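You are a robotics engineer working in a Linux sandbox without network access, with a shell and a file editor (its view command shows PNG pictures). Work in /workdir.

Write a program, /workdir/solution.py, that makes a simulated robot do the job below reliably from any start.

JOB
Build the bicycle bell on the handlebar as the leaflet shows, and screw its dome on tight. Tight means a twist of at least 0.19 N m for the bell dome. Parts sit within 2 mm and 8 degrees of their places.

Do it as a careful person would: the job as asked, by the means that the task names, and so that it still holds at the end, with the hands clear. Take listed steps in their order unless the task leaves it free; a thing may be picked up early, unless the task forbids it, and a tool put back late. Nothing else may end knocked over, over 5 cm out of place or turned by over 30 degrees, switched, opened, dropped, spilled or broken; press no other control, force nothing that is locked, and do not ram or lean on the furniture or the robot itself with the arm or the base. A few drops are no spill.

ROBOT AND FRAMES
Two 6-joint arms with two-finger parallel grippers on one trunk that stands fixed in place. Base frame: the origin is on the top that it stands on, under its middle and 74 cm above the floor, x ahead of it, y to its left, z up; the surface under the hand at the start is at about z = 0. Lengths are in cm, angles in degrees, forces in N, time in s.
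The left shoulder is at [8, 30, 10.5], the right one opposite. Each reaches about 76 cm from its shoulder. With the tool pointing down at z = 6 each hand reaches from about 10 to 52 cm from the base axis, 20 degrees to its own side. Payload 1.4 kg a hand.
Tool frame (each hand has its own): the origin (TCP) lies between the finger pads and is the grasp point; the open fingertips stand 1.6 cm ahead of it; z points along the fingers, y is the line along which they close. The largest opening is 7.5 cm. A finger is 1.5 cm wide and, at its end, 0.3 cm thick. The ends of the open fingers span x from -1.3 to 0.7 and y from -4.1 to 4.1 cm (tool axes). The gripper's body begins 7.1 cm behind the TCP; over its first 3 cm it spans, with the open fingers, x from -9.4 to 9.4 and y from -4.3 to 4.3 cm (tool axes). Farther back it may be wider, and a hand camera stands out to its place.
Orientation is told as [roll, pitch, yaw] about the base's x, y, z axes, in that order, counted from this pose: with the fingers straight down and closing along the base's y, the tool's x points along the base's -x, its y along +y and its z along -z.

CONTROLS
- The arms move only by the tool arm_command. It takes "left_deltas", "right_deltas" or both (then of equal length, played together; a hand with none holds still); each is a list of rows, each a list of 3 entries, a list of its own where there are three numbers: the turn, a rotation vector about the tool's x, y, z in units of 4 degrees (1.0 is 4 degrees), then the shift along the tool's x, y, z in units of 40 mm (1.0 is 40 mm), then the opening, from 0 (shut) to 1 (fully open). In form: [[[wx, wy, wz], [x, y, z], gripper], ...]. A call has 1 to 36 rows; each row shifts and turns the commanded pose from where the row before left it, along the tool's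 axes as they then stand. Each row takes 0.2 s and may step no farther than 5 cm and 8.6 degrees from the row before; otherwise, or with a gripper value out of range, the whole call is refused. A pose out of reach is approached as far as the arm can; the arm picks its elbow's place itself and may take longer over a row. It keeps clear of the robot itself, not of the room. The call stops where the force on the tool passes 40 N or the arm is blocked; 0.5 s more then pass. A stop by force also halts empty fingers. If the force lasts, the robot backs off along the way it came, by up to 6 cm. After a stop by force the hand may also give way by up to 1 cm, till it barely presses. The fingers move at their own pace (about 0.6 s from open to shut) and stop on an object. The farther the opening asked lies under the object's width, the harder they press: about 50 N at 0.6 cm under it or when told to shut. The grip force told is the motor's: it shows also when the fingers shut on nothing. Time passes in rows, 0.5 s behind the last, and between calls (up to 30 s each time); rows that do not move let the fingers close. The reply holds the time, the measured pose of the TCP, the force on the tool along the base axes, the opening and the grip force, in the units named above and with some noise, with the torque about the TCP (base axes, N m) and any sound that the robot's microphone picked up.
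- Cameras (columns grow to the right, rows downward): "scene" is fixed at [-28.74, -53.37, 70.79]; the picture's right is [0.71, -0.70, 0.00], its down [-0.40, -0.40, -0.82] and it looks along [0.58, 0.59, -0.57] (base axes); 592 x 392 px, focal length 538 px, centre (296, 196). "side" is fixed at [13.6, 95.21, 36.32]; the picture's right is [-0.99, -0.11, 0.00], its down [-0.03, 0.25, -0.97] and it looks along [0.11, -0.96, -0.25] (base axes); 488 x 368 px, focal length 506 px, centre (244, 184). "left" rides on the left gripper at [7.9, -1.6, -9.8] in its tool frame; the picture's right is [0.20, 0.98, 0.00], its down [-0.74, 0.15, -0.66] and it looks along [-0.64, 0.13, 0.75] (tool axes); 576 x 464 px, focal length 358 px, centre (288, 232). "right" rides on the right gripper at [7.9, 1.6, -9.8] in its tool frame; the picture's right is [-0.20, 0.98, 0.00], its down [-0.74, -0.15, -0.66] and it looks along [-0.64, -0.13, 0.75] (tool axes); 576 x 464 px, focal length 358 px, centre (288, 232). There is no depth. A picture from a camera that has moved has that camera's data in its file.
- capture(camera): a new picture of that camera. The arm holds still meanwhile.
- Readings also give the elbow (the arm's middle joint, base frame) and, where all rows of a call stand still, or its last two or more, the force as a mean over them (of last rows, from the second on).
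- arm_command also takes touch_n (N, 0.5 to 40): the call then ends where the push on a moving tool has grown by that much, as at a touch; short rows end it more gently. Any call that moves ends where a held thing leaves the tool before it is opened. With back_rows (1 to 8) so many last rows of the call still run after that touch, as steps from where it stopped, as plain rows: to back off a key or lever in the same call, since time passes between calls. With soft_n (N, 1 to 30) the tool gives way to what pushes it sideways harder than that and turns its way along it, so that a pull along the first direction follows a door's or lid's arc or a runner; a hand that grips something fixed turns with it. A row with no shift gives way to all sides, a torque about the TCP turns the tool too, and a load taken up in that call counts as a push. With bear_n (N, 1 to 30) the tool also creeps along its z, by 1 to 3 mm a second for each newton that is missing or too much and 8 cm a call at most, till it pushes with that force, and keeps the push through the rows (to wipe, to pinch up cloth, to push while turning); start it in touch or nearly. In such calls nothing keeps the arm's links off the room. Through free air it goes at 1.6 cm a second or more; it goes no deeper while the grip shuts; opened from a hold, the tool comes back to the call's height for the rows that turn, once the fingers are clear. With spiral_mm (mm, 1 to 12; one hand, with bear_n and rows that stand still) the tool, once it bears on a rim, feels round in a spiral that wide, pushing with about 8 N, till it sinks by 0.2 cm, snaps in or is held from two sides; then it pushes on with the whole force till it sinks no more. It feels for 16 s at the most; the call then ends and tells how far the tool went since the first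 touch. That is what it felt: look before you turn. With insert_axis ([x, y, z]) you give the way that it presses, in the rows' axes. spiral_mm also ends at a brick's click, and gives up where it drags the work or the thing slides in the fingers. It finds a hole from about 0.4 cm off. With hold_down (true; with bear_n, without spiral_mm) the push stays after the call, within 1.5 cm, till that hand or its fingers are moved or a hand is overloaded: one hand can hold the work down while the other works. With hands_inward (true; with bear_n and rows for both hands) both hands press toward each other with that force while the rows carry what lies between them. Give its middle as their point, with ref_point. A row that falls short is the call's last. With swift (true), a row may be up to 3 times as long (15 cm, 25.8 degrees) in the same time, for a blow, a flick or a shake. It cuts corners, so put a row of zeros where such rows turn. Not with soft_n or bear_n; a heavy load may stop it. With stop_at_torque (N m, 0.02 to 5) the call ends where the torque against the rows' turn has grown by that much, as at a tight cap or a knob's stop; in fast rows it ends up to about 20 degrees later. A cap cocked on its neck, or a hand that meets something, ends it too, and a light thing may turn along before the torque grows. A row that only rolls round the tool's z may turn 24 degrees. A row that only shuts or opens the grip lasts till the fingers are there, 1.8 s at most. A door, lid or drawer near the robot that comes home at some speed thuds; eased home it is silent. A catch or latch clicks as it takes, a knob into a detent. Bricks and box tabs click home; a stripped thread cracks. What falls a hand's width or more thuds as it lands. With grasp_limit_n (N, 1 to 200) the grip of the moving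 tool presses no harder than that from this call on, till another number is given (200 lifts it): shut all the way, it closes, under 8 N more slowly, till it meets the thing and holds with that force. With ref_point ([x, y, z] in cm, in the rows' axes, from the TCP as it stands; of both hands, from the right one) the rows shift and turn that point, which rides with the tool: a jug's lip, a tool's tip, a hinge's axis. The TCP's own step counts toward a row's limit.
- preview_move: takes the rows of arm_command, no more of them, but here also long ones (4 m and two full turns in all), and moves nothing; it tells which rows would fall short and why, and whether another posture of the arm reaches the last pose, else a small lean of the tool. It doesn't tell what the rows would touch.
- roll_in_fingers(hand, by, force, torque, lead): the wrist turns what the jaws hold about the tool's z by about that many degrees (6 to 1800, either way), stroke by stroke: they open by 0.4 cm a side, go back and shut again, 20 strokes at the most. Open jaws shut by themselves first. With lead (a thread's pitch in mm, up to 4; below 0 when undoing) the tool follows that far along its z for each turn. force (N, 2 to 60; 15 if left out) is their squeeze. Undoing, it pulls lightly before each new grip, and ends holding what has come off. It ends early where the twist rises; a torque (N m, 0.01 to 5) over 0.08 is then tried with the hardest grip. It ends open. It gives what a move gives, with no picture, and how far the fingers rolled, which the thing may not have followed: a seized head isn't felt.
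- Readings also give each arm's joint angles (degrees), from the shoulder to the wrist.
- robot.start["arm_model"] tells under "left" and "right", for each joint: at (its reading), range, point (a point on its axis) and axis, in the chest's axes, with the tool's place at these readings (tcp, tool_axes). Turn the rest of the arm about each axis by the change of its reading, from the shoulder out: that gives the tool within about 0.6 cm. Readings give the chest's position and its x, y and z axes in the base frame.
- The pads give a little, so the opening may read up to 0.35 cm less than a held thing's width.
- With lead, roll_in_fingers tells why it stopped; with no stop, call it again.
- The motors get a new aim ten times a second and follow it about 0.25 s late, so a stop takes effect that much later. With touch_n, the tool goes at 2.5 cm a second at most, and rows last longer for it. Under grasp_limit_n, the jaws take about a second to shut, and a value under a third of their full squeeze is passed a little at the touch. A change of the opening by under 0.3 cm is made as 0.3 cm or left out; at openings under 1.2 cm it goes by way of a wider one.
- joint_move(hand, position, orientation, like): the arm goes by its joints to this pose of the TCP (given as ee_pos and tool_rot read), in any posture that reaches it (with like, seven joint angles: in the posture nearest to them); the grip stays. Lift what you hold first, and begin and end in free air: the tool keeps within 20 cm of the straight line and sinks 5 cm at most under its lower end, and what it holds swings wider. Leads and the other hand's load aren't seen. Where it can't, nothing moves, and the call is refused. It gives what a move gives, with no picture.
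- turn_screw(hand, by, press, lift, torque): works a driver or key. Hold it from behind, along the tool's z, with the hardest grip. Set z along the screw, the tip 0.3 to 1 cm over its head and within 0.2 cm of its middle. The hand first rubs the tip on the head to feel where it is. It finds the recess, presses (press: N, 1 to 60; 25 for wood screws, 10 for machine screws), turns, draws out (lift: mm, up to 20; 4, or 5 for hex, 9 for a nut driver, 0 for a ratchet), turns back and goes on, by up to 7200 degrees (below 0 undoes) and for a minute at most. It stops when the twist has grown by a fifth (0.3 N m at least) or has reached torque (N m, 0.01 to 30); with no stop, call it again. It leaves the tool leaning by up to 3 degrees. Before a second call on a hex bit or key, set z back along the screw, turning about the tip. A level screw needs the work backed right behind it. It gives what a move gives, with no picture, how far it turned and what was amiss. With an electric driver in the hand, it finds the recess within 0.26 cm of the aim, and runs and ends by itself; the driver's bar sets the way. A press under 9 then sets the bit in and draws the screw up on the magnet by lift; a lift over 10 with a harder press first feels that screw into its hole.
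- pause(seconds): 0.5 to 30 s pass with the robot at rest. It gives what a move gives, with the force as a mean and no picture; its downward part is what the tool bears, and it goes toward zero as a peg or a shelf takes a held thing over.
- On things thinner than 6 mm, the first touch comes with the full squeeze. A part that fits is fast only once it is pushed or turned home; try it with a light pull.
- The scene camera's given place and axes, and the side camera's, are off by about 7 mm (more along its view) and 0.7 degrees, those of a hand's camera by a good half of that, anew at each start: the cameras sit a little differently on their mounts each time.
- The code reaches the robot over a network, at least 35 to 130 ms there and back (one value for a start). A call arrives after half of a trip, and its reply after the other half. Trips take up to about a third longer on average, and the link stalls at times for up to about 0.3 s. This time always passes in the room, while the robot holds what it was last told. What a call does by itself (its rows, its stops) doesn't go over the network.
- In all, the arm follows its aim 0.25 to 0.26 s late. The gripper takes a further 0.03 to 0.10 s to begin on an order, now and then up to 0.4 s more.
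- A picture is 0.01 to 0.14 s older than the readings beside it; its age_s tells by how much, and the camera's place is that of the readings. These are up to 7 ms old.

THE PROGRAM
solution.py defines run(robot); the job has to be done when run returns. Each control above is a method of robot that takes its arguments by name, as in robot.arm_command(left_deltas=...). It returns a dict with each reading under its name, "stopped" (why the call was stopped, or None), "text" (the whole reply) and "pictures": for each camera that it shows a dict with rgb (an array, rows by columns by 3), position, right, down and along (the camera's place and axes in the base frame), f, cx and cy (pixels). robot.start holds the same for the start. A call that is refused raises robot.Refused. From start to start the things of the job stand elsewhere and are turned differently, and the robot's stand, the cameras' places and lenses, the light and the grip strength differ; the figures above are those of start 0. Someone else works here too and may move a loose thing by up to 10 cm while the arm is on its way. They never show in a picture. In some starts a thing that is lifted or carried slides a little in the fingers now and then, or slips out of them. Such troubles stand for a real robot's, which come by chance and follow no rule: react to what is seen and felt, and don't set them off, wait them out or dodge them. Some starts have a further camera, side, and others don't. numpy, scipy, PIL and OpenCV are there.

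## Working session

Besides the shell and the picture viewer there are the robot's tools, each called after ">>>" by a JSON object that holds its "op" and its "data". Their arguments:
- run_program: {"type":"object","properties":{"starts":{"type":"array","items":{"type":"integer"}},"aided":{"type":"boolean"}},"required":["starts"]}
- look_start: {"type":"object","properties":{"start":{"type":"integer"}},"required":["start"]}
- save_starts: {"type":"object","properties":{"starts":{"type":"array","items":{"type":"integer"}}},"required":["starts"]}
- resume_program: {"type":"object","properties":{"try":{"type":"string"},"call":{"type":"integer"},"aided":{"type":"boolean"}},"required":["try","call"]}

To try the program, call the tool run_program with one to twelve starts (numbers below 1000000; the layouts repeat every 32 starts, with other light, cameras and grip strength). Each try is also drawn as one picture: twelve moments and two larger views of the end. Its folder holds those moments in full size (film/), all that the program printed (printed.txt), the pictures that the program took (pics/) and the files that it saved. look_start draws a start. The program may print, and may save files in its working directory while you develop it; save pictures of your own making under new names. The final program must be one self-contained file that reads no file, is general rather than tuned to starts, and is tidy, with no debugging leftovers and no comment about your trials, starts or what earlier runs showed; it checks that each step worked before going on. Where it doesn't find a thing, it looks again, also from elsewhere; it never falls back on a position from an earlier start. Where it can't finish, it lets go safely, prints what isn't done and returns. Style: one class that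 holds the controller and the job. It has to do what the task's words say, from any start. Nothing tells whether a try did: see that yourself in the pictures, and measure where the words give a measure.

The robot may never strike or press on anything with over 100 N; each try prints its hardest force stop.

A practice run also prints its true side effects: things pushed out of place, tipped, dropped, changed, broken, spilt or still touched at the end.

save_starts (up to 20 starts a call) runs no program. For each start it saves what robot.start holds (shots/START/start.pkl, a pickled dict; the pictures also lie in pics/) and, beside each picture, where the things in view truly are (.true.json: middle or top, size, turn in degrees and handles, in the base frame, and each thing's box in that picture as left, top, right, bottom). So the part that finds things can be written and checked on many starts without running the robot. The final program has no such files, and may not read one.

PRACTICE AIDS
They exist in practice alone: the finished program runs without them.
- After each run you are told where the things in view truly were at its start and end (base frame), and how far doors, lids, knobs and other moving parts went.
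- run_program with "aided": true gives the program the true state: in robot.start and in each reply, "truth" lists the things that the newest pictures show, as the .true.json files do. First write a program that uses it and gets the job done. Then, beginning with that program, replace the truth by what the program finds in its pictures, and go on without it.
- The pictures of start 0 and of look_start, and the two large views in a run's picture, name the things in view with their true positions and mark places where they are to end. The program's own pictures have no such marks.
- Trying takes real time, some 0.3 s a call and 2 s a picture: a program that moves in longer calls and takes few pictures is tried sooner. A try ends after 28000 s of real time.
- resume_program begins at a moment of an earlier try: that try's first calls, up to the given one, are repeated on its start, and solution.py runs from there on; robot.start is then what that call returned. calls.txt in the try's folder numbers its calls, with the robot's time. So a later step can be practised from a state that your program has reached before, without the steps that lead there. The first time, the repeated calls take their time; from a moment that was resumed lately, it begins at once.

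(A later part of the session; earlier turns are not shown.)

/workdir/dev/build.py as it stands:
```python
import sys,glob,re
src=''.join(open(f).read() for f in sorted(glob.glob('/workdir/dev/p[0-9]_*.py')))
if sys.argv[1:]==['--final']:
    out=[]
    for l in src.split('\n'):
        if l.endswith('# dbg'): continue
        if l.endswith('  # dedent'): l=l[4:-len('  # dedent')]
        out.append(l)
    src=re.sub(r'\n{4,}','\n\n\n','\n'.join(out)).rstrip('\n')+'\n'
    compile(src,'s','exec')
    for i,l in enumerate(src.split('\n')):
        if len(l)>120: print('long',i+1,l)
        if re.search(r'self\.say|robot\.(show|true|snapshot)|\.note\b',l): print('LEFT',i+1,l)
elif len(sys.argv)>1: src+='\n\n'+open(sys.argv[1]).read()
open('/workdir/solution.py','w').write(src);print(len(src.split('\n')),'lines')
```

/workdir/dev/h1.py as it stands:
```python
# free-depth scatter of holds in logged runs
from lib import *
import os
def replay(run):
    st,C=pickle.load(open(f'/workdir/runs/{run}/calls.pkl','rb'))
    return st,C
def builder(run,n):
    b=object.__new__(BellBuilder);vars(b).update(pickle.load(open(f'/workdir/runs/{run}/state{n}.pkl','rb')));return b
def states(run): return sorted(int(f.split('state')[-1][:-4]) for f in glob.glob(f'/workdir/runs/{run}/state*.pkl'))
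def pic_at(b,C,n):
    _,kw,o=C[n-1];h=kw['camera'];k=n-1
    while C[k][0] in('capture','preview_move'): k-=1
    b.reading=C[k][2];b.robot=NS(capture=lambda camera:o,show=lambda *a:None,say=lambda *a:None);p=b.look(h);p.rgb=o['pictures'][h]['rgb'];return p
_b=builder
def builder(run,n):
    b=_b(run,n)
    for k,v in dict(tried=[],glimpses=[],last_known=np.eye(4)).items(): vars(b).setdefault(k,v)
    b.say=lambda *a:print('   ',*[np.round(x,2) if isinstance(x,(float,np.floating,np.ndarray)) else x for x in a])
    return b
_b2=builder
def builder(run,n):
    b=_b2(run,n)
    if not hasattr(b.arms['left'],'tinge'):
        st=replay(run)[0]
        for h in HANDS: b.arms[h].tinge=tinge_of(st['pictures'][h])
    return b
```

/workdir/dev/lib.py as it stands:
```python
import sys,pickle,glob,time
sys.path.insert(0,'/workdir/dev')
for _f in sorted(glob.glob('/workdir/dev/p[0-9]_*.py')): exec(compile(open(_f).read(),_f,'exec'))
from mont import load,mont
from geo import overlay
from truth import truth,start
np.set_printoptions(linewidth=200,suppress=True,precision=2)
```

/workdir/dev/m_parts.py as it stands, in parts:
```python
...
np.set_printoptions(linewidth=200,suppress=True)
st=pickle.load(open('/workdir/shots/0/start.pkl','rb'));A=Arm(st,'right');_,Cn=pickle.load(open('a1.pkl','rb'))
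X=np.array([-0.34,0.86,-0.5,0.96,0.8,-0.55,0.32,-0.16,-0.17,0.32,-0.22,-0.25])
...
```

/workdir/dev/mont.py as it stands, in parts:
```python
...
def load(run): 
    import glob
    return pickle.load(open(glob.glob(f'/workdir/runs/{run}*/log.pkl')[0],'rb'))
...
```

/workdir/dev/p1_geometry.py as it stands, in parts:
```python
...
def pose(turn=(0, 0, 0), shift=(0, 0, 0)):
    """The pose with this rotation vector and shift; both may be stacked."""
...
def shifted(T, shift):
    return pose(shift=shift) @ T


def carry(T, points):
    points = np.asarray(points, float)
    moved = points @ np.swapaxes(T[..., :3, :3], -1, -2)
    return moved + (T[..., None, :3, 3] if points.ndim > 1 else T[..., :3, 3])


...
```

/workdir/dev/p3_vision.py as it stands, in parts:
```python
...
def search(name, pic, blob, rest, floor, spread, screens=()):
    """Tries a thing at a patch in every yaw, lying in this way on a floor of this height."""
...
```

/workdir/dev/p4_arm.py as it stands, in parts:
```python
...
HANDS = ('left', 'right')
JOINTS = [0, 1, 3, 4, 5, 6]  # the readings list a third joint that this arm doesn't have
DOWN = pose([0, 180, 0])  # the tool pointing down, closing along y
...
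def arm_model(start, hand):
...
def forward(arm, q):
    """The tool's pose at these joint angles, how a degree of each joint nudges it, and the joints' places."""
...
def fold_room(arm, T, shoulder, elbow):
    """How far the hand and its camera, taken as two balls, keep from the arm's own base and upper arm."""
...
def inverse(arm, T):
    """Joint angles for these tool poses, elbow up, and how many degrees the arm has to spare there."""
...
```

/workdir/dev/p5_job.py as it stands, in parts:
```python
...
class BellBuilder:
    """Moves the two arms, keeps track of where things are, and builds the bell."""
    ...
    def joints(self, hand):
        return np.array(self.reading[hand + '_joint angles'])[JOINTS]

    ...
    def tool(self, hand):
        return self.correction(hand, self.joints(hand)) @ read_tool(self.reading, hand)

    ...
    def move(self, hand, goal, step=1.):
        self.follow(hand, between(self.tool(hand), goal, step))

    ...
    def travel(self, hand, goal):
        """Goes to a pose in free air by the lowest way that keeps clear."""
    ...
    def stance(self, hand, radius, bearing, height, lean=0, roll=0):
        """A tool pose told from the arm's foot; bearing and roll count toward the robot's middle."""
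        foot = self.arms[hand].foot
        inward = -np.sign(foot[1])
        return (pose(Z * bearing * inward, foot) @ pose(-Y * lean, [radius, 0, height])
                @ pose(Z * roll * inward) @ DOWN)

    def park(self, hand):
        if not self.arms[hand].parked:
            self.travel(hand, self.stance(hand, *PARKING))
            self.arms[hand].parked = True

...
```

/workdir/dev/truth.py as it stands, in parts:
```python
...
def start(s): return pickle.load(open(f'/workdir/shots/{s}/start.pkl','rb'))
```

View /tmp/a.png

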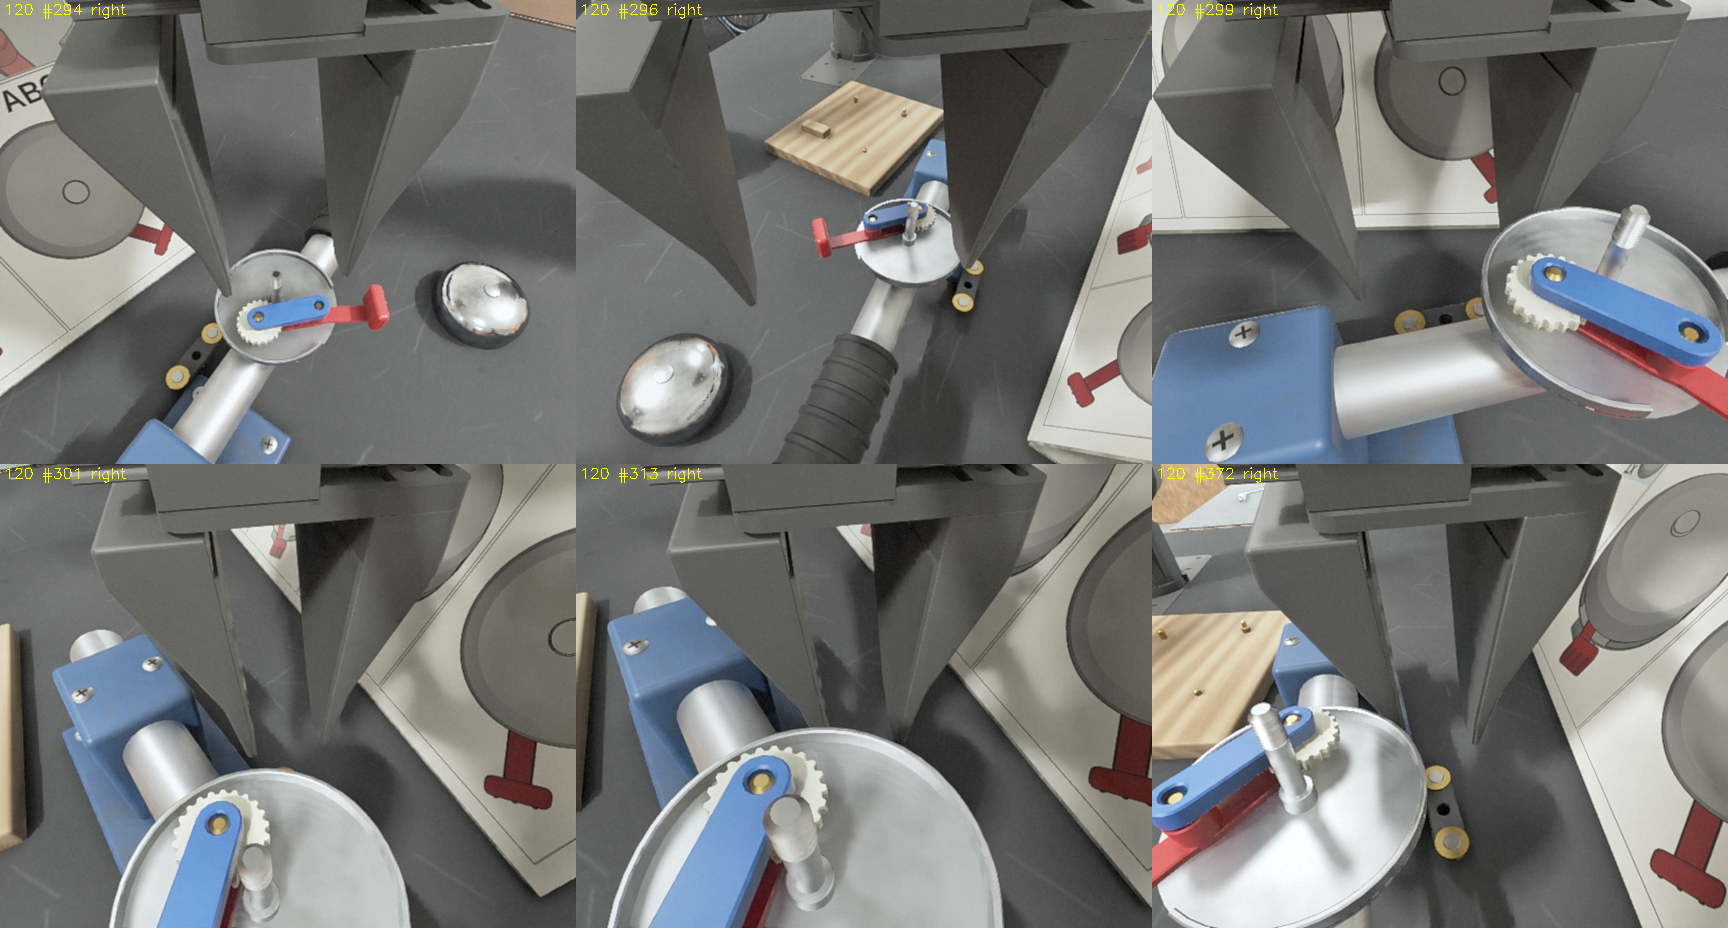

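```bash
cd /workdir/runs; grep -n -E "SHORT|TROUBLE|==|plan|STOP" 044_start117/log.txt | cut -c1-190 | awk '{k=$3; if(k=="SHORT"){c++; if(c>3) next} else c=0; print}' | tail -60
```

```text
1161:1970.6 #1544 == check lever
1164:1970.6 #1545 == advance dome
1165:1970.6 #1545 plan dome left stop 1 total 0.57 efforts 0.17 0.4 pick [  -5.45   -5.26 -145.02    4.22  -15.66    2.29] put [   0.     -0.   -148.39   29.86   -0.63   10.1 ] w 5.76
1166:1986.0 #1547 SHORT 28 34 [ 89.9  39.3  48.1  80.5  86.8 -46.3]
1167:1986.8 #1548 SHORT 2 7 [ 89.9  39.3  48.1  80.5  86.8 -46.2]
1168:1987.6 #1549 SHORT 2 6 [ 89.9  39.3  48.1  80.5  86.8 -46.2]
1424:2233.3 #1866 TROUBLE the hand does not get to the dome
1428:2238.7 #1870 == check striker
1432:2251.8 #1874 == check bridge
1435:2251.8 #1875 == check lever
1438:2251.8 #1876 == advance dome
1439:2251.8 #1876 plan dome left stop 1 total 0.63 efforts 0.23 0.4 pick [ -0.    -0.   -13.02   3.1  -15.97   1.99] put [   0.     -0.   -148.39   29.86   -0.63   10.1 ] w 5.76
1440:2270.6 #1878 SHORT 30 32 [87.9 45.8 49.5 78.7 87.5 75.5]
1441:2271.3 #1879 SHORT 2 2 [87.9 45.8 49.6 78.7 87.4 75.5]
1445:2273.0 #1881 SHORT 2 5 [88.  45.5 52.  77.  87.6 74.6]
1530:2357.5 #1988 TROUBLE the hand does not get to the dome
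1531:2359.8 #1990 SHORT 4 5 [89.3 46.5 48.7 81.3 88.4 73.5]
1532:2360.6 #1991 SHORT 2 1 [89.3 46.5 48.7 81.2 88.4 73.4]
1536:2371.6 #1994 == check striker
1540:2382.5 #1998 == check bridge
1543:2382.5 #1999 == check lever
1546:2382.5 #2000 == advance dome
1547:2382.5 #2000 plan dome left stop 1 total 0.61 efforts 0.21 0.4 pick [   0.     -0.   -167.      4.15  -15.3     2.01] put [   0.     -0.   -148.39   29.86   -0.63   10.1 ] w 5.76
1548:2390.4 #2001 SHORT 11 14 [ 91.5  43.3  57.4  76.7  88.3 -72.8]
1549:2391.2 #2002 SHORT 2 4 [ 91.7  43.4  57.3  76.7  88.3 -72.5]
1550:2392.0 #2003 SHORT 2 3 [ 91.7  43.4  57.2  76.7  88.3 -72.5]
1746:2557.8 #2217 TROUBLE the hand does not get to the dome
1747:2559.6 #2219 SHORT 3 5 [ 93.6  44.5  51.3  80.7  88.3 -71.5]
1748:2560.4 #2220 SHORT 2 2 [ 93.6  44.5  51.3  80.7  88.3 -71.5]
1751:2564.8 #2222 == check striker
1776:2614.6 #2261 == check bridge
1779:2614.6 #2262 == check lever
1782:2614.6 #2263 == advance dome
1783:2614.6 #2263 plan dome left stop 1 total 0.8 efforts 0.4 0.4 pick [  0.     0.   -33.82   3.7  -15.81   1.99] put [   0.     -0.   -148.39   29.86   -0.63   10.1 ] w 5.76
1784:2631.2 #2265 SHORT 29 32 [87.1 46.9 44.8 80.8 88.3 54.3]
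1785:2632.0 #2266 SHORT 2 3 [87.  47.  44.8 80.8 88.3 54.3]
1786:2632.8 #2267 SHORT 2 1 [87.  47.  44.8 80.8 88.3 54.3]
1914:2751.2 #2420 TROUBLE the hand does not get to the dome
1915:2753.7 #2422 SHORT 5 5 [87.  47.  42.3 83.3 88.  54. ]
1922:2766.8 #2427 == check striker
1926:2774.7 #2431 == check bridge
1929:2774.7 #2432 == check lever
1932:2774.7 #2433 == advance dome
1933:2774.7 #2433 plan dome left stop 1 total 1.21 efforts 0.81 0.4 pick [ -0.     0.   165.67   4.26 -15.49   2.  ] put [   0.     -0.   -148.39   29.86   -0.63   10.1 ] w 5.76
1934:2788.2 #2434 SHORT 36 41 [ 92.2  40.   63.8  73.1  88.2 -75.9]
1935:2789.0 #2435 SHORT 2 6 [ 92.7  40.1  64.   73.   88.1 -77.5]
1936:2789.7 #2436 SHORT 2 6 [ 92.7  40.1  64.   73.   88.1 -77.5]
2163:2980.9 #2682 TROUBLE the hand does not get to the dome
2171:3005.1 #2691 == check striker
2175:3012.9 #2694 == check bridge
2178:3012.9 #2695 == check lever
2181:3012.9 #2696 == advance dome
2182:3012.9 #2696 plan dome left stop 1 total 1.21 efforts 0.81 0.4 pick [ -0.    -0.    14.3    4.18 -15.39   2.  ] put [   0.     -0.   -148.39   29.86   -0.63   10.1 ] w 5.76
2183:3028.4 #2698 SHORT 28 30 [ 86.3  39.3  62.3  74.5  88.7 101.4]
2184:3029.1 #2699 SHORT 2 2 [ 86.5  39.4  62.3  74.5  88.7 101.4]
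2188:3030.8 #2701 SHORT 2 5 [ 86.5  39.4  62.3  74.5  88.7 101.4]
2290:3126.3 #2824 TROUBLE the hand does not get to the dome
2302:3143.4 #2832 == check striker
2316:3191.2 #2864 == check bridge
2319:3191.2 #2865 == check lever
```

```bash
cd /workdir/dev; cat > s9.py <<'E'
import glob,pickle,re,collections,sys
import numpy as np
out=[]
for r in sorted(glob.glob('/workdir/runs/04[0134]_*')):
    try: st,C=pickle.load(open(r+'/calls.pkl','rb'))
    except Exception as e: print(r,e); continue
    for i,(f,kw,o) in enumerate(C):
        t=o.get('text','')
        if 'out of reach' in t:
            h='left' if 'left_deltas' in kw else 'right'
            m=re.search(r'[^\n]*out of reach[^\n]*',t).group(0)
            out.append((r[-12:],i+1,h,np.array(o[h+'_joint angles']),np.array(o[h+'_ee_pos']),np.array(o[h+'_tool_rot']),np.array(o[h+'_elbow']),m))
pickle.dump(out,open('shorts.pkl','wb'))
c=collections.Counter((a[0],a[2],re.sub(r'[\d.]+','#',a[-1])[:200]) for a in out)
for k,v in c.items(): print(v,*k)
E
python s9.py | cut -c1-260
```

```text
/workdir/runs/040_start301 [Errno 2] No such file or directory: '/workdir/runs/040_start301/calls.pkl'
17 040_start289 right right hand out of reach, approached as far as the arm can: row # (row #: the arm would meet the other arm; short by # cm and # degrees)
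1 040_start297 right right hand out of reach, approached as far as the arm can: row # (row #: the arm would meet the robot's body; short by # cm and # degrees)
1 040_start298 right right hand out of reach, approached as far as the arm can: row # (row #: the arm would meet the robot's body; short by # cm and # degrees)
1 043_start362 right right hand out of reach, approached as far as the arm can: row # (row #: the arm would meet the robot's body; short by # cm and # degrees)
1 043_start362 right right hand out of reach, approached as far as the arm can: row # (row #: joint # at its end (# is at the shoulder); short by # cm and # degrees)
2 043_start375 right right hand out of reach, approached as far as the arm can: row # (row #: joint # at its end (# is at the shoulder); short by # cm and # degrees)
48 043_start393 right right hand out of reach, approached as far as the arm can: row # (row #: the arm would meet the robot's body; short by # cm and # degrees)
25 044_start115 right right hand out of reach, approached as far as the arm can: row # (row #: the arm would meet the other arm; short by # cm and # degrees)
4 044_start117 right right hand out of reach, approached as far as the arm can: row # (row #: joint # at its end (# is at the shoulder); short by # cm and # degrees)
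115 044_start117 right right hand out of reach, approached as far as the arm can: row # (row #: the arm would meet the robot's body; short by # cm and # degrees)
1087 044_start117 left left hand out of reach, approached as far as the arm can: row # (row #: the arm would meet the robot's body; short by # cm and # degrees)
247 044_start117 left left hand out of reach, approached as far as the arm can: row # (row #: the arm would meet the other arm; short by # cm and # degrees)
5 044_start119 right right hand out of reach, approached as far as the arm can: row # (row #: joint # at its end (# is at the shoulder); short by # cm and # degrees)
```

```bash
cd /workdir/dev; cat > s10.py <<'E'
from h1 import *
import re
S=pickle.load(open('shorts.pkl','rb'))
b=builder('044_start117',states('044_start117')[0])
last=None
for r,i,h,q,p,rot,el,m in S:
    if 'joint' in m: continue
    key=(r,h,'other' in m)
    if last and last[0]==key and np.abs(q-last[1]).max()<12: continue
    last=key,q
    arm=b.arms[h];T,J,pts=forward(arm,q[JOINTS])
    P=np.array(pts)
    def seg(a,c):
        s=a+np.linspace(0,1,21)[:,None]*(c-a);d=norm(s[:,:2],axis=1);return f'{d.min():.1f}@z{s[d.argmin(),2]:.0f}'
    ball=carry(T,[-3.4,0,-5.9]);cam=carry(T,arm.mount[:3,3]-2*Z)
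    print(r[:3],r[-3:],i,h[0],'oth' if 'other' in m else 'body',q[JOINTS].round(0),p.round(0),'fore',seg(P[2],P[3]),seg(P[3],P[4]),'hand',norm(ball[:2]).round(1),ball[2].round(),'cam',norm(cam[:2]).round(1),cam[2].round(),'fold',fold_room(arm,T,*pts[1:3]).round(1))
print(P)
E
./py s10.py | cut -c1-200 | head -70
```

```text
040 289 29 r oth [ 83.  37.  37.  78. 105.  36.] [13. 18. 21.] fore 9.5@z38 14.3@z44 hand 21.8 28.0 cam 9.2 28.0 fold 18.5
040 289 44 r oth [ 84.  42.  58.  62. 103.  17.] [13. 18.  8.] fore 8.9@z31 17.9@z32 hand 23.1 15.0 cam 9.7 16.0 fold 17.8
040 289 45 r oth [ 85.  48.  50.  65. 104.  37.] [12. 20.  7.] fore 8.5@z29 19.2@z31 hand 24.2 13.0 cam 12.7 15.0 fold 21.1
040 297 666 r body [ 73.  39.  74.  39.  56. -38.] [14. 21.  5.] fore 14.5@z29 22.0@z27 hand 25.1 11.0 cam 21.9 9.0 fold 24.3
040 298 29 r body [84. 49. 47. 76. 92. 28.] [10. 16.  7.] fore 9.2@z29 19.9@z31 hand 21.2 13.0 cam 9.1 18.0 fold 16.2
043 362 29 r body [84. 50. 45. 77. 92. 28.] [10. 16.  7.] fore 9.2@z29 20.2@z31 hand 21.5 13.0 cam 9.4 18.0 fold 16.3
043 393 275 r body [105.  38.  66.  72. 127. -98.] [ 7. 17. 13.] fore 2.0@z31 13.0@z32 hand 15.1 16.0 cam 17.0 28.0 fold 22.4
044 115 192 r oth [ 88.  48.  52.  79. 118. -75.] [19. 16. 10.] fore 7.3@z29 18.5@z30 hand 21.5 14.0 cam 23.1 24.0 fold 21.4
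044 117 675 r body [117.  -9. 122.  80. 110.  10.] [  4. -16.  11.] fore 10.8@z33 9.5@z25 hand 12.6 16.0 cam 24.0 23.0 fold 1.5
044 117 817 l body [ 98.  41.  61.  75.  88. -96.] [  4. -16.   7.] fore 1.8@z31 14.0@z31 hand 15.2 13.0 cam 20.4 19.0 fold 22.4
044 117 1024 l body [ 88.  40.  61.  75.  88. 103.] [  3. -17.   8.] fore 7.2@z31 16.1@z32 hand 16.9 14.0 cam 20.1 20.0 fold 22.5
044 117 1180 l body [87. 47. 50. 80. 88. 73.] [  4. -16.   7.] fore 7.7@z29 18.5@z31 hand 18.5 13.0 cam 15.9 20.0 fold 21.7
044 117 1216 l oth [87. 47. 50. 80. 88. 73.] [  4. -17.   8.] fore 7.6@z30 18.4@z32 hand 18.5 13.0 cam 15.8 20.0 fold 21.8
044 117 1217 l body [87. 47. 50. 80. 88. 73.] [  4. -16.   7.] fore 7.6@z29 18.4@z31 hand 18.5 13.0 cam 15.8 20.0 fold 21.8
044 117 1240 l oth [90. 46. 55. 76. 88. 72.] [  2. -16.   6.] fore 6.1@z29 17.4@z30 hand 17.6 12.0 cam 15.7 18.0 fold 22.5
044 117 1245 l body [90. 46. 55. 76. 88. 72.] [  2. -16.   6.] fore 6.1@z29 17.4@z30 hand 17.7 12.0 cam 15.7 18.0 fold 22.5
044 117 1250 l oth [90. 46. 55. 76. 88. 72.] [  2. -16.   6.] fore 6.1@z29 17.4@z30 hand 17.7 12.0 cam 15.7 18.0 fold 22.5
044 117 1251 l body [90. 46. 55. 76. 88. 72.] [  2. -16.   6.] fore 6.1@z29 17.4@z30 hand 17.7 12.0 cam 15.7 18.0 fold 22.5
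044 117 1254 l oth [90. 46. 55. 76. 88. 72.] [  2. -16.   6.] fore 6.1@z29 17.4@z30 hand 17.7 12.0 cam 15.7 18.0 fold 22.5
044 117 1255 l body [90. 46. 55. 76. 88. 72.] [  2. -16.   6.] fore 6.1@z29 17.4@z30 hand 17.7 12.0 cam 15.7 18.0 fold 22.5
044 117 1260 l oth [90. 46. 55. 76. 88. 72.] [  2. -16.   6.] fore 6.1@z29 17.5@z30 hand 17.6 12.0 cam 15.8 18.0 fold 22.5
044 117 1261 l body [90. 46. 55. 76. 88. 72.] [  2. -16.   6.] fore 6.1@z29 17.5@z30 hand 17.6 12.0 cam 15.8 18.0 fold 22.5
044 117 1267 l oth [90. 46. 55. 76. 88. 72.] [  2. -16.   6.] fore 6.1@z29 17.5@z30 hand 17.6 12.0 cam 15.8 18.0 fold 22.5
044 117 1268 l body [90. 46. 55. 76. 88. 72.] [  2. -16.   6.] fore 6.1@z29 17.5@z30 hand 17.6 12.0 cam 15.8 18.0 fold 22.5
044 117 1269 l oth [90. 46. 55. 76. 88. 72.] [  2. -16.   6.] fore 6.1@z29 17.5@z30 hand 17.6 12.0 cam 15.8 18.0 fold 22.5
044 117 1280 l body [89. 47. 53. 77. 88. 72.] [  2. -16.   6.] fore 6.4@z29 17.7@z30 hand 17.9 12.0 cam 15.8 18.0 fold 22.3
044 117 1281 l oth [89. 47. 53. 77. 88. 72.] [  2. -16.   6.] fore 6.4@z29 17.7@z30 hand 17.9 12.0 cam 15.8 18.0 fold 22.3
044 117 1282 l body [89. 47. 53. 77. 88. 72.] [  2. -16.   6.] fore 6.4@z29 17.7@z30 hand 17.9 12.0 cam 15.8 18.0 fold 22.3
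044 117 1286 l oth [89. 47. 53. 77. 88. 72.] [  2. -16.   6.] fore 6.4@z29 17.7@z30 hand 17.9 12.0 cam 15.8 18.0 fold 22.3
044 117 1298 l body [ 95.  43.  56.  78.  88. -67.] [  6. -15.   8.] fore 3.3@z31 15.2@z32 hand 15.9 14.0 cam 17.0 19.0 fold 20.4
044 117 1459 l oth [ 96.  46.  46.  84.  88. -67.] [  5. -15.  10.] fore 2.8@z31 15.5@z34 hand 16.2 16.0 cam 16.7 21.0 fold 19.6
044 117 1479 r body [ 82. -19. 135.  64.  89.  39.] [  5. -15.   6.] fore 15.0@z30 12.4@z23 hand 15.0 12.0 cam 19.6 19.0 fold 3.2
044 117 1547 l oth [ 90.  39.  48.  80.  87. -46.] [  8. -15.  14.] fore 6.1@z34 14.3@z38 hand 17.2 20.0 cam 15.2 24.0 fold 16.2
044 117 1690 l body [ 90.  38.  70.  60.  87. -46.] [  8. -15.   5.] fore 5.8@z30 14.7@z29 hand 17.4 11.0 cam 15.1 15.0 fold 19.2
044 117 1878 l oth [88. 46. 50. 79. 88. 76.] [  3. -17.   9.] fore 7.1@z30 17.6@z33 hand 18.6 15.0 cam 16.6 21.0 fold 22.2
044 117 1881 l body [88. 46. 52. 77. 88. 75.] [  3. -17.   8.] fore 7.0@z30 17.6@z32 hand 18.5 14.0 cam 16.3 20.0 fold 22.4
044 117 1882 l oth [88. 46. 52. 77. 88. 74.] [  3. -17.   8.] fore 7.1@z30 17.6@z32 hand 18.5 14.0 cam 16.3 20.0 fold 22.4
044 117 1883 l body [88. 46. 52. 77. 88. 74.] [  3. -17.   8.] fore 7.1@z30 17.6@z32 hand 18.5 14.0 cam 16.3 20.0 fold 22.4
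044 117 1895 l oth [88. 46. 52. 77. 88. 74.] [  3. -17.   8.] fore 7.1@z30 17.6@z32 hand 18.5 14.0 cam 16.3 20.0 fold 22.4
044 117 1896 l body [88. 46. 52. 77. 88. 74.] [  3. -17.   8.] fore 7.1@z30 17.6@z32 hand 18.5 14.0 cam 16.3 20.0 fold 22.4
044 117 1897 l oth [88. 46. 52. 77. 88. 74.] [  3. -17.   8.] fore 7.1@z30 17.6@z32 hand 18.5 14.0 cam 16.3 20.0 fold 22.4
044 117 1898 l body [88. 46. 52. 77. 88. 74.] [  3. -17.   8.] fore 7.1@z30 17.6@z32 hand 18.5 14.0 cam 16.3 20.0 fold 22.4
044 117 1904 l oth [88. 46. 52. 77. 88. 74.] [  3. -17.   8.] fore 7.1@z30 17.6@z32 hand 18.5 14.0 cam 16.3 20.0 fold 22.4
044 117 1915 l body [88. 46. 51. 78. 88. 74.] [  3. -17.   8.] fore 7.1@z30 17.8@z32 hand 18.5 14.0 cam 16.3 20.0 fold 22.3
044 117 1990 l oth [89. 46. 49. 81. 88. 74.] [  2. -16.   8.] fore 6.4@z30 17.4@z32 hand 17.7 14.0 cam 16.0 21.0 fold 21.5
044 117 2001 l body [ 92.  43.  57.  77.  88. -73.] [  9. -15.   7.] fore 5.2@z30 16.0@z31 hand 16.7 13.0 cam 19.8 18.0 fold 21.6
044 117 2219 l oth [ 94.  44.  51.  81.  88. -72.] [  7. -16.   9.] fore 4.1@z31 15.7@z33 hand 16.7 15.0 cam 18.7 20.0 fold 21.1
044 117 2265 l oth [87. 47. 45. 81. 88. 54.] [  4. -17.  10.] fore 7.5@z30 17.9@z34 hand 19.2 16.0 cam 12.3 21.0 fold 20.6
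044 117 2434 l body [ 92.  40.  64.  73.  88. -76.] [  8. -15.   7.] fore 4.8@z31 14.8@z31 hand 15.7 13.0 cam 19.5 18.0 fold 22.3
044 117 2698 l body [ 86.  39.  62.  74.  89. 101.] [  4. -17.   8.] fore 7.9@z31 16.4@z32 hand 17.2 14.0 cam 19.5 20.0 fold 22.5
[[  5.99  30.     6.41]
 [  6.11  28.    10.5 ]
 [  7.2   11.32  30.93]
 [  8.83 -13.84  31.88]
 [  9.11 -18.27  24.77]
 [  8.8  -14.59  20.97]]
```

```bash
cd /workdir/dev; ls; grep -l preview_move *.py; cat $(grep -l preview_move e_*.py | tail -1); grep -n -E "SHORT|TROUBLE|==|plan|drag" ../runs/043_start393/log.txt | cut -c1-190 | awk '{k=$3; if(k=="SHORT"){c++; if(c>3) next} else c=0; print}' | sed -n 1,40p
```

```text
L.sh
__pycache__
a1.pkl
a1.py
a2.py
a3.py
b1.py
bak029
bak032
bak033
bak034
bak036
bak037
bak040
bak041
base.pkl
base.py
base2.pkl
big0.pkl
big1.pkl
build.py
cal
calls.py
crops.py
d1.py
data.py
e40.py
e41.py
e42.py
e_dome.py
e_dome2.py
e_drop.py
e_meet.py
e_prev.py
e_res.py
e_survey.py
e_touch.py
ed.py
ed35.py
ed36.py
ed37.py
ed38.py
ed39.py
ed40.py
ed41.py
ed42.py
ed43.py
ed44.py
ed45.py
ed46.py
ed47.py
ed48.py
ed49.py
ed50.py
f1.py
f2.py
f3.py
final_042.py
fitshapes.py
full.py
g1.py
g10.py
g11.py
g12.py
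g13.py
g14.py
g15.py
g16.py
g17.py
g18.py
g19.py
g2.py
g20.py
g21.py
g22.py
g23.py
g24.py
g25.py
g26.py
g3.py
g4.py
g5.py
g6.py
g7.py
g8.py
g9.py
geo.py
h1.py
h2.py
kin.py
l1.py
l2.py
l3.py
lib.py
logged.py
m1.py
m_base.py
m_base2.py
m_dome.py
m_fing.py
m_fing2.py
m_parts.py
m_scene.py
m_scene2.py
matches.pkl
mont.py
mounts.pkl
o.txt
o0.txt
o1.txt
p1_geometry.py
p2_shapes.py
p3_vision.py
p4_arm.py
p5_job.py
par.sh
py
r1.py
r2.py
res.sh
s10.py
s9.py
scene.pkl
scene2.pkl
seats.sh
sfm.py
shape.py
shorts.pkl
shw.py
snd.py
t1.py
t10.py
t11.py
t12.py
t13.py
t2.py
t3.py
t4.py
t5.py
t5b.py
t6.py
t7.py
t8.py
t9.py
trk.py
truth.py
tw.py
u1.py
v1.py
v2.py
v3.py
v4.py
v8.py
v9.py
w1.py
w2.py
w3.py
w4.py
w5.py
walk34.pkl
walk43.pkl
walk59.pkl
e_meet.py
e_prev.py
h1.py
logged.py
def run(robot):
    import pickle
    b = BellBuilder(robot); b.say = lambda *a: None
    hand = 'left'; arm = b.arms[hand]
    b.move(hand, shifted(b.tool(hand), [-10, 0, 3]), 3)
    b.move(hand, b.stance(hand, 22, 30, 12), 3)
    dice = np.random.default_rng(0); out = []
    while len(out) < 900:
        r, bearing, z = dice.uniform(5, 20), dice.uniform(0, 60), dice.uniform(1, 12)
        tilt = dice.normal(0, 20, 2)
        T = pose(-Z * bearing, arm.foot) @ pose([*tilt, 0], [r, 0, z]) @ pose(Z * dice.uniform(-120, 120)) @ DOWN
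        q, spare = inverse(arm, T)
        if spare < 2 or q[2] < 118: continue
        way = forward(arm, np.linspace(b.joints(hand), q, 5)[1:])[0]
        rows = b.rows(hand, way)
        try: o = robot.preview_move(left_deltas=rows)
        except robot.Refused as e: print('refused', e); break
        out.append((T, q, o['text']))
        if len(out) < 12: print(q.round(0), {k: v for k, v in o.items() if k != 'text'}, o['text'])
    pickle.dump((robot.start['arm_model'], out), open('prev.pkl', 'wb'))
38:  62.6 #28 == advance lever
39:  62.6 #28 plan lever right stop 0 total 5.72 efforts 0.59 0.59 pick [ -7.71  -8.81 -19.95  36.78  -2.77   2.79] put [ -7.71  -8.81 -19.95  36.78  -2.77   2.79] w 0.59
62: 180.1 #85 == advance lever
63: 180.1 #85 plan lever right stop 1 total 0.8 efforts 0.25 0.55 pick [-0.   -0.   59.99 13.21 -6.92  1.97] put [  0.     0.   -75.52  29.32 -10.84   9.28] w 0.89
67: 190.7 #88 plan lever right stop 1 total 0.83 efforts 0.27 0.55 pick [  0.     0.     8.48  14.58 -15.1    1.99] put [  0.     0.   -75.52  29.32 -10.84   9.28] w 0.89
101: 252.5 #152 == check lever
104: 252.5 #153 == advance gear
105: 252.5 #153 plan gear left stop 1 total 0.8 efforts 0.24 0.56 pick [-4.58 11.41 43.56 21.02 18.6   3.46] put [-6.46 10.82 61.43 31.31 -8.68  9.16] w 1.86
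127: 307.4 #205 == check gear
130: 307.4 #206 == check lever
133: 307.4 #207 == advance bridge
134: 307.4 #207 plan bridge right stop 1 total 1.15 efforts 0.24 0.91 pick [ -0.     0.   172.55  13.92  11.77   3.7 ] put [ -0.     0.   134.48  30.19  -9.83   9.8 ] w 3.52
159: 363.2 #253 == check bridge
162: 363.2 #254 == check lever
165: 363.2 #255 == advance striker
166: 363.2 #255 no plan 3539.64 16.29
170: 376.3 #257 plan striker right stop 39 total 13.88 efforts 11.03 1.37 pick [ 31.93 -30.92  87.73  13.72  22.78   2.24] put [ 10.47 -39.07  28.76  41.   -41.15   2.23] w 1.25
171: 376.3 #257 drag striker 4.44 5.52 left 5.4 [6.06 3.5  0.  ] [-9.94 37.12 28.88 15.36 26.08  1.63]
177: 411.9 #268 dragging 0.0 [-0.09  0.07  0.23  0.08  0.08 -0.23]
181: 422.2 #273 no plan 653.48 648.13
182: 422.2 #273 drag striker 40.03 60.0 right 4.1 [-6.06 -3.5   0.  ] [  49.19   13.18 -142.86    9.78   23.09    1.65]
183: 446.6 #275 SHORT 35 42 [105.   37.6  65.9  71.8 126.6 -98.3]
184: 447.4 #276 SHORT 2 7 [105.   37.7  65.6  72.  126.6 -98.5]
185: 448.1 #277 SHORT 2 6 [105.   37.7  65.6  72.  126.6 -98.5]
186: 448.9 #278 SHORT 2 5 [105.   37.7  65.6  72.  126.6 -98.5]
187: 449.6 #279 SHORT 2 5 [105.   37.7  65.6  72.  126.6 -98.5]
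188: 450.4 #280 SHORT 2 4 [105.   37.7  65.6  72.  126.6 -98.5]
189: 451.1 #281 SHORT 2 3 [105.   37.7  65.6  72.  126.6 -98.5]
191: 452.1 #283 SHORT 2 24 [105.   37.7  65.6  72.  126.6 -98.5]
192: 452.8 #284 SHORT 2 22 [105.   37.7  65.6  72.  126.6 -98.5]
193: 453.6 #285 SHORT 2 20 [105.   37.7  65.6  72.  126.6 -98.5]
194: 454.3 #286 SHORT 2 19 [105.   37.7  65.6  72.  126.6 -98.5]
195: 455.1 #287 SHORT 2 18 [105.   37.7  65.6  72.  126.6 -98.5]
196: 455.9 #288 SHORT 2 17 [105.   37.7  65.6  72.  126.6 -98.5]
197: 456.6 #289 SHORT 2 16 [105.   37.7  65.6  72.  126.6 -98.5]
198: 457.4 #290 SHORT 2 15 [105.   37.7  65.6  72.  126.6 -98.5]
199: 458.1 #291 SHORT 2 15 [105.   37.7  65.6  72.  126.6 -98.5]
200: 458.9 #292 SHORT 2 14 [105.   37.7  65.6  72.  126.6 -98.5]
201: 459.6 #293 SHORT 2 13 [105.   37.7  65.6  72.  126.6 -98.5]
202: 460.4 #294 SHORT 2 12 [105.   37.7  65.6  72.  126.6 -98.5]
```

View /workdir/start0/pics/000_side.png

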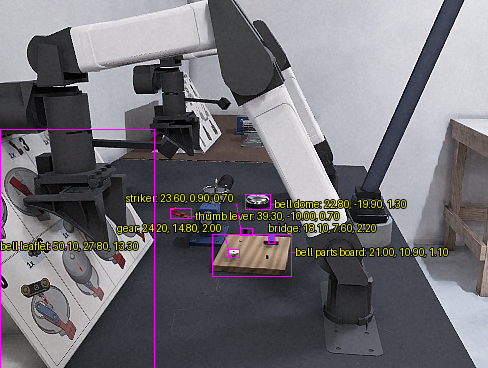

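```bash
cd /workdir/dev; mkdir -p bak044; cp p?_*.py bak044/; cat > e_prev2.py <<'E'
def run(robot):
    import pickle
    b = BellBuilder(robot); b.say = lambda *a: None
    for hand in HANDS: b.move(hand, shifted(b.tool(hand), [-10, 0, 3]), 3)
    hand = 'left'; arm = b.arms[hand]
    b.park('right'); b.travel(hand, b.stance(hand, 24, 40, 15))
    dice = np.random.default_rng(0); out = []
    while len(out) < 1300:
        at = dice.uniform((-4, -30, 1), (26, 20, 18))
        tilt = dice.normal(0, 22, 2)
        T = pose([*tilt, 0], at) @ pose(Z * dice.uniform(-180, 180)) @ DOWN
        q, spare = inverse(arm, T)
        if spare < 2: continue
        way = forward(arm, np.linspace(b.joints(hand), q, 5)[1:])[0]
        rows = b.rows(hand, way)
        try: o = robot.preview_move(left_deltas=rows)
        except robot.Refused as e: print('refused', e); continue
        out.append((T, q, o['text']))
        if len(out) < 10: print(q.round(0), o['text'][:300])
    pickle.dump((robot.start['arm_model'], b.joints('right'), out), open('prev.pkl', 'wb'))
E
python build.py e_prev2.py; rm -f ../runs/044_*/state*.pkl.none; df -h /workdir | tail -1
```

```text
1993 lines
/dev/vda        252G   34G   48G  41% /
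```

>>> {"op": "run_program", "data": {"starts": [0]}}

```text
start 0: the program ran to its end; ended at 125 s after 1304 calls; force stops 0; side effects: none; picture: runs/045_start0/film.png
truly, at the start (base frame, cm): thumb lever middle [39.3, -10.0, 0.7], turned 24.0 degrees; gear middle [24.2, 14.8, 2.0], turned -93.0 degrees; bridge middle [18.1, 7.6, 2.2], turned -93.0 degrees; striker middle [23.6, 0.9, 0.7], turned -114.0 degrees; bell dome middle [22.8, -19.9, 1.3], turned 95.0 degrees; bell leaflet middle [50.1, 27.8, 13.3], turned -89.0 degrees; bell parts board middle [21.0, 10.9, 1.1], turned -93.0 degrees
truly, at the end (base frame, cm): thumb lever middle [39.3, -10.0, 0.7], turned 24.0 degrees; gear middle [24.2, 14.8, 2.0], turned -93.0 degrees; bridge middle [18.1, 7.6, 2.2], turned -93.0 degrees; striker middle [23.6, 0.9, 0.7], turned -114.0 degrees; bell dome middle [22.8, -19.9, 1.3], turned 95.0 degrees; bell parts board middle [21.0, 10.9, 1.1], turned -93.0 degrees; bell leaflet middle [50.1, 27.8, 13.3], turned -89.0 degrees
[ 90. -33. 143.  42. 103. -93.] every row is in reach
[ 63.  40.  72.  77.  58. 105.] every row is in reach
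[133. -29. 125.  64. 108. -29.] every row is in reach
[123.  13.  97.  84.  96. -51.] left hand would fall short: row 3, 4 (row 3: the arm would meet the robot's body; short by 4.8 cm and 22.0 degrees; no clear posture reaches the last pose from here; it does with the tool turned by [-18.0, -23.0, -8.0] degrees about the base axes)
[ 52.  18. 102.  26.  39. -58.] every row is in reach
[ 82.  58.  43.  71. 112. -40.] left hand would fall short: row 4 (row 4: the arm would meet the robot's body; short by 0.6 cm and 1.0 degrees; no clear posture reaches the last pose from here; it does with the tool turned by [-12.0, 7.0, -6.0] degrees about the base axes)
[ 38. -13. 133.  79.  63.  43.] every row is in reach
[ 56.  25.  87.  67.  73. -54.] every row is in reach
[ 73.  22. 129.  52.  43.  53.] left hand would fall short: row 3, 4 (row 3: the arm would meet the robot's body; short by 3.3 cm and 7.0 degrees; no clear posture reaches the last pose from here)
```

```bash
cd /workdir/dev; python build.py >/dev/null; cat > s11.py <<'E'
from h1 import *
import re
from scipy.optimize import minimize
am,qr,out=pickle.load(open('/workdir/runs/045_start0/prev.pkl','rb'))
st=pickle.load(open('/workdir/shots/0/start.pkl','rb'))
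arm=arm_model(st,'left');oth=arm_model(st,'right')
T=np.array([o[0] for o in out]);q=np.array([o[1] for o in out])
def verdict(t):
    if 'every row' in t: return 'ok'
    rows=re.search(r'short: row ([\d, ]+)\(',t).group(1)
    if '4' not in rows: return 'ok'
    if 'no clear posture' not in t and 'another posture' in t: return 'via'
    return 'other' if 'other arm' in t else 'body' if 'body' in t else 'joint'
V=np.array([verdict(o[2]) for o in out])
import collections;print(collections.Counter(V));print(collections.Counter(re.sub(r'-?[\d.]+','#',o[2].split('degrees;')[-1])[:90] for o in out).most_common(8))
pickle.dump((T,q,V,qr),open('prev2.pkl','wb'))
print(np.array(forward(oth,qr)[2]),forward(oth,qr)[0][:3,3])
E
./py s11.py
```

```text
Counter({np.str_('ok'): 882, np.str_('body'): 332, np.str_('other'): 53, np.str_('via'): 33})
[('every row is in reach', 881), (' no clear posture reaches the last pose from here; it does with the tool turned by [#, #, ', 201), (' no clear posture reaches the last pose from here)', 184), (' another posture of the arm reaches the last pose)', 34)]
[[  5.99 -30.01   6.41]
 [  7.93 -30.52  10.5 ]
 [  2.49 -29.08  36.3 ]
 [ 26.82 -35.51  38.04]
 [ 30.56 -36.5   30.6 ]
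 [ 26.7  -35.5   27.11]] [ 22.3  -34.37  14.06]
```

```bash
cd /workdir/dev; cat > s12.py <<'E'
from h1 import *
from scipy.optimize import minimize
st=pickle.load(open('/workdir/shots/0/start.pkl','rb'))
arm=arm_model(st,'left');oth=arm_model(st,'right')
T,q,V,qr=pickle.load(open('prev2.pkl','rb'))
k=V!='via';T,q,V=T[k],q[k],V[k];bad=V!='ok'
pts=forward(arm,q)[2];op=forward(oth,qr)[2]
hand=carry(T,[-3.4,0,-5.9]);cam=carry(T,arm.mount[:3,3]-2*Z);tip=T[:,:3,3]
def seg(p,a,b):
    t=np.clip((p-a)@(b-a)/((b-a)@(b-a)),0,1);return norm(p-a-t[...,None]*(b-a),axis=-1)
fore=np.array([pts[2]+s*(pts[3]-pts[2]) for s in np.linspace(0,1,7)])
wr=np.array([pts[3],pts[4],carry(T,[-4.4,0,-14])])
def feats(p):
    a,b=np.array([p[0],0,0]),np.array([p[1],0,p[2]])
    base=oth.foot+Z*2,oth.foot+Z*9
    return np.array([seg(hand,a,b)-p[3],seg(cam,a,b)-p[4],seg(fore,a,b).min(0)-p[5],seg(wr,a,b).min(0)-p[6],
       seg(hand,*base)-p[7],seg(cam,*base)-p[8],seg(hand,op[1],op[2])-p[9],seg(cam,op[1],op[2])-p[10],np.r_[wr,fore][:,:].reshape(-1,len(T),3).__class__ and seg(np.r_[wr,fore],op[1],op[2]).min(0)-p[11]])
def loss(p):
    m=feats(p).min(0);return np.logaddexp(0,np.where(bad,m,-m)/.7).mean()
p=np.array([0,0,20,13,9.3,11.3,10,12.4,8.6,10.6,6.8,10])
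print(loss(p),((feats(p).min(0)<0)!=bad).mean())
for _ in range(3): p=minimize(loss,p,method='Powell').x
F=feats(p);m=F.min(0);print(p,loss(p),((m<0)!=bad).mean())
print('active',np.bincount(F.argmin(0)[m<0],minlength=9))
for lo,hi in ((-9,-2),(-2,-1),(-1,0),(0,1),(1,2),(2,4),(4,99)): k=(m>=lo)&(m<hi);print(lo,hi,k.sum(),bad[k].mean().round(2))
E
./py s12.py
```

```text
0.7612457700371824 0.1941594317284925
[  1.71 -11.39  22.31  12.52   6.6   10.89  11.53  13.73  10.17  11.28   5.74   9.72] 0.15645232915784804 0.05367008681925809
active [208  28   2  61  49   3  14   1   9]
-9 -2 252 0.98
-2 -1 47 0.87
-1 0 46 0.59
0 1 65 0.29
1 2 76 0.12
2 4 120 0.06
4 99 631 0.01
```

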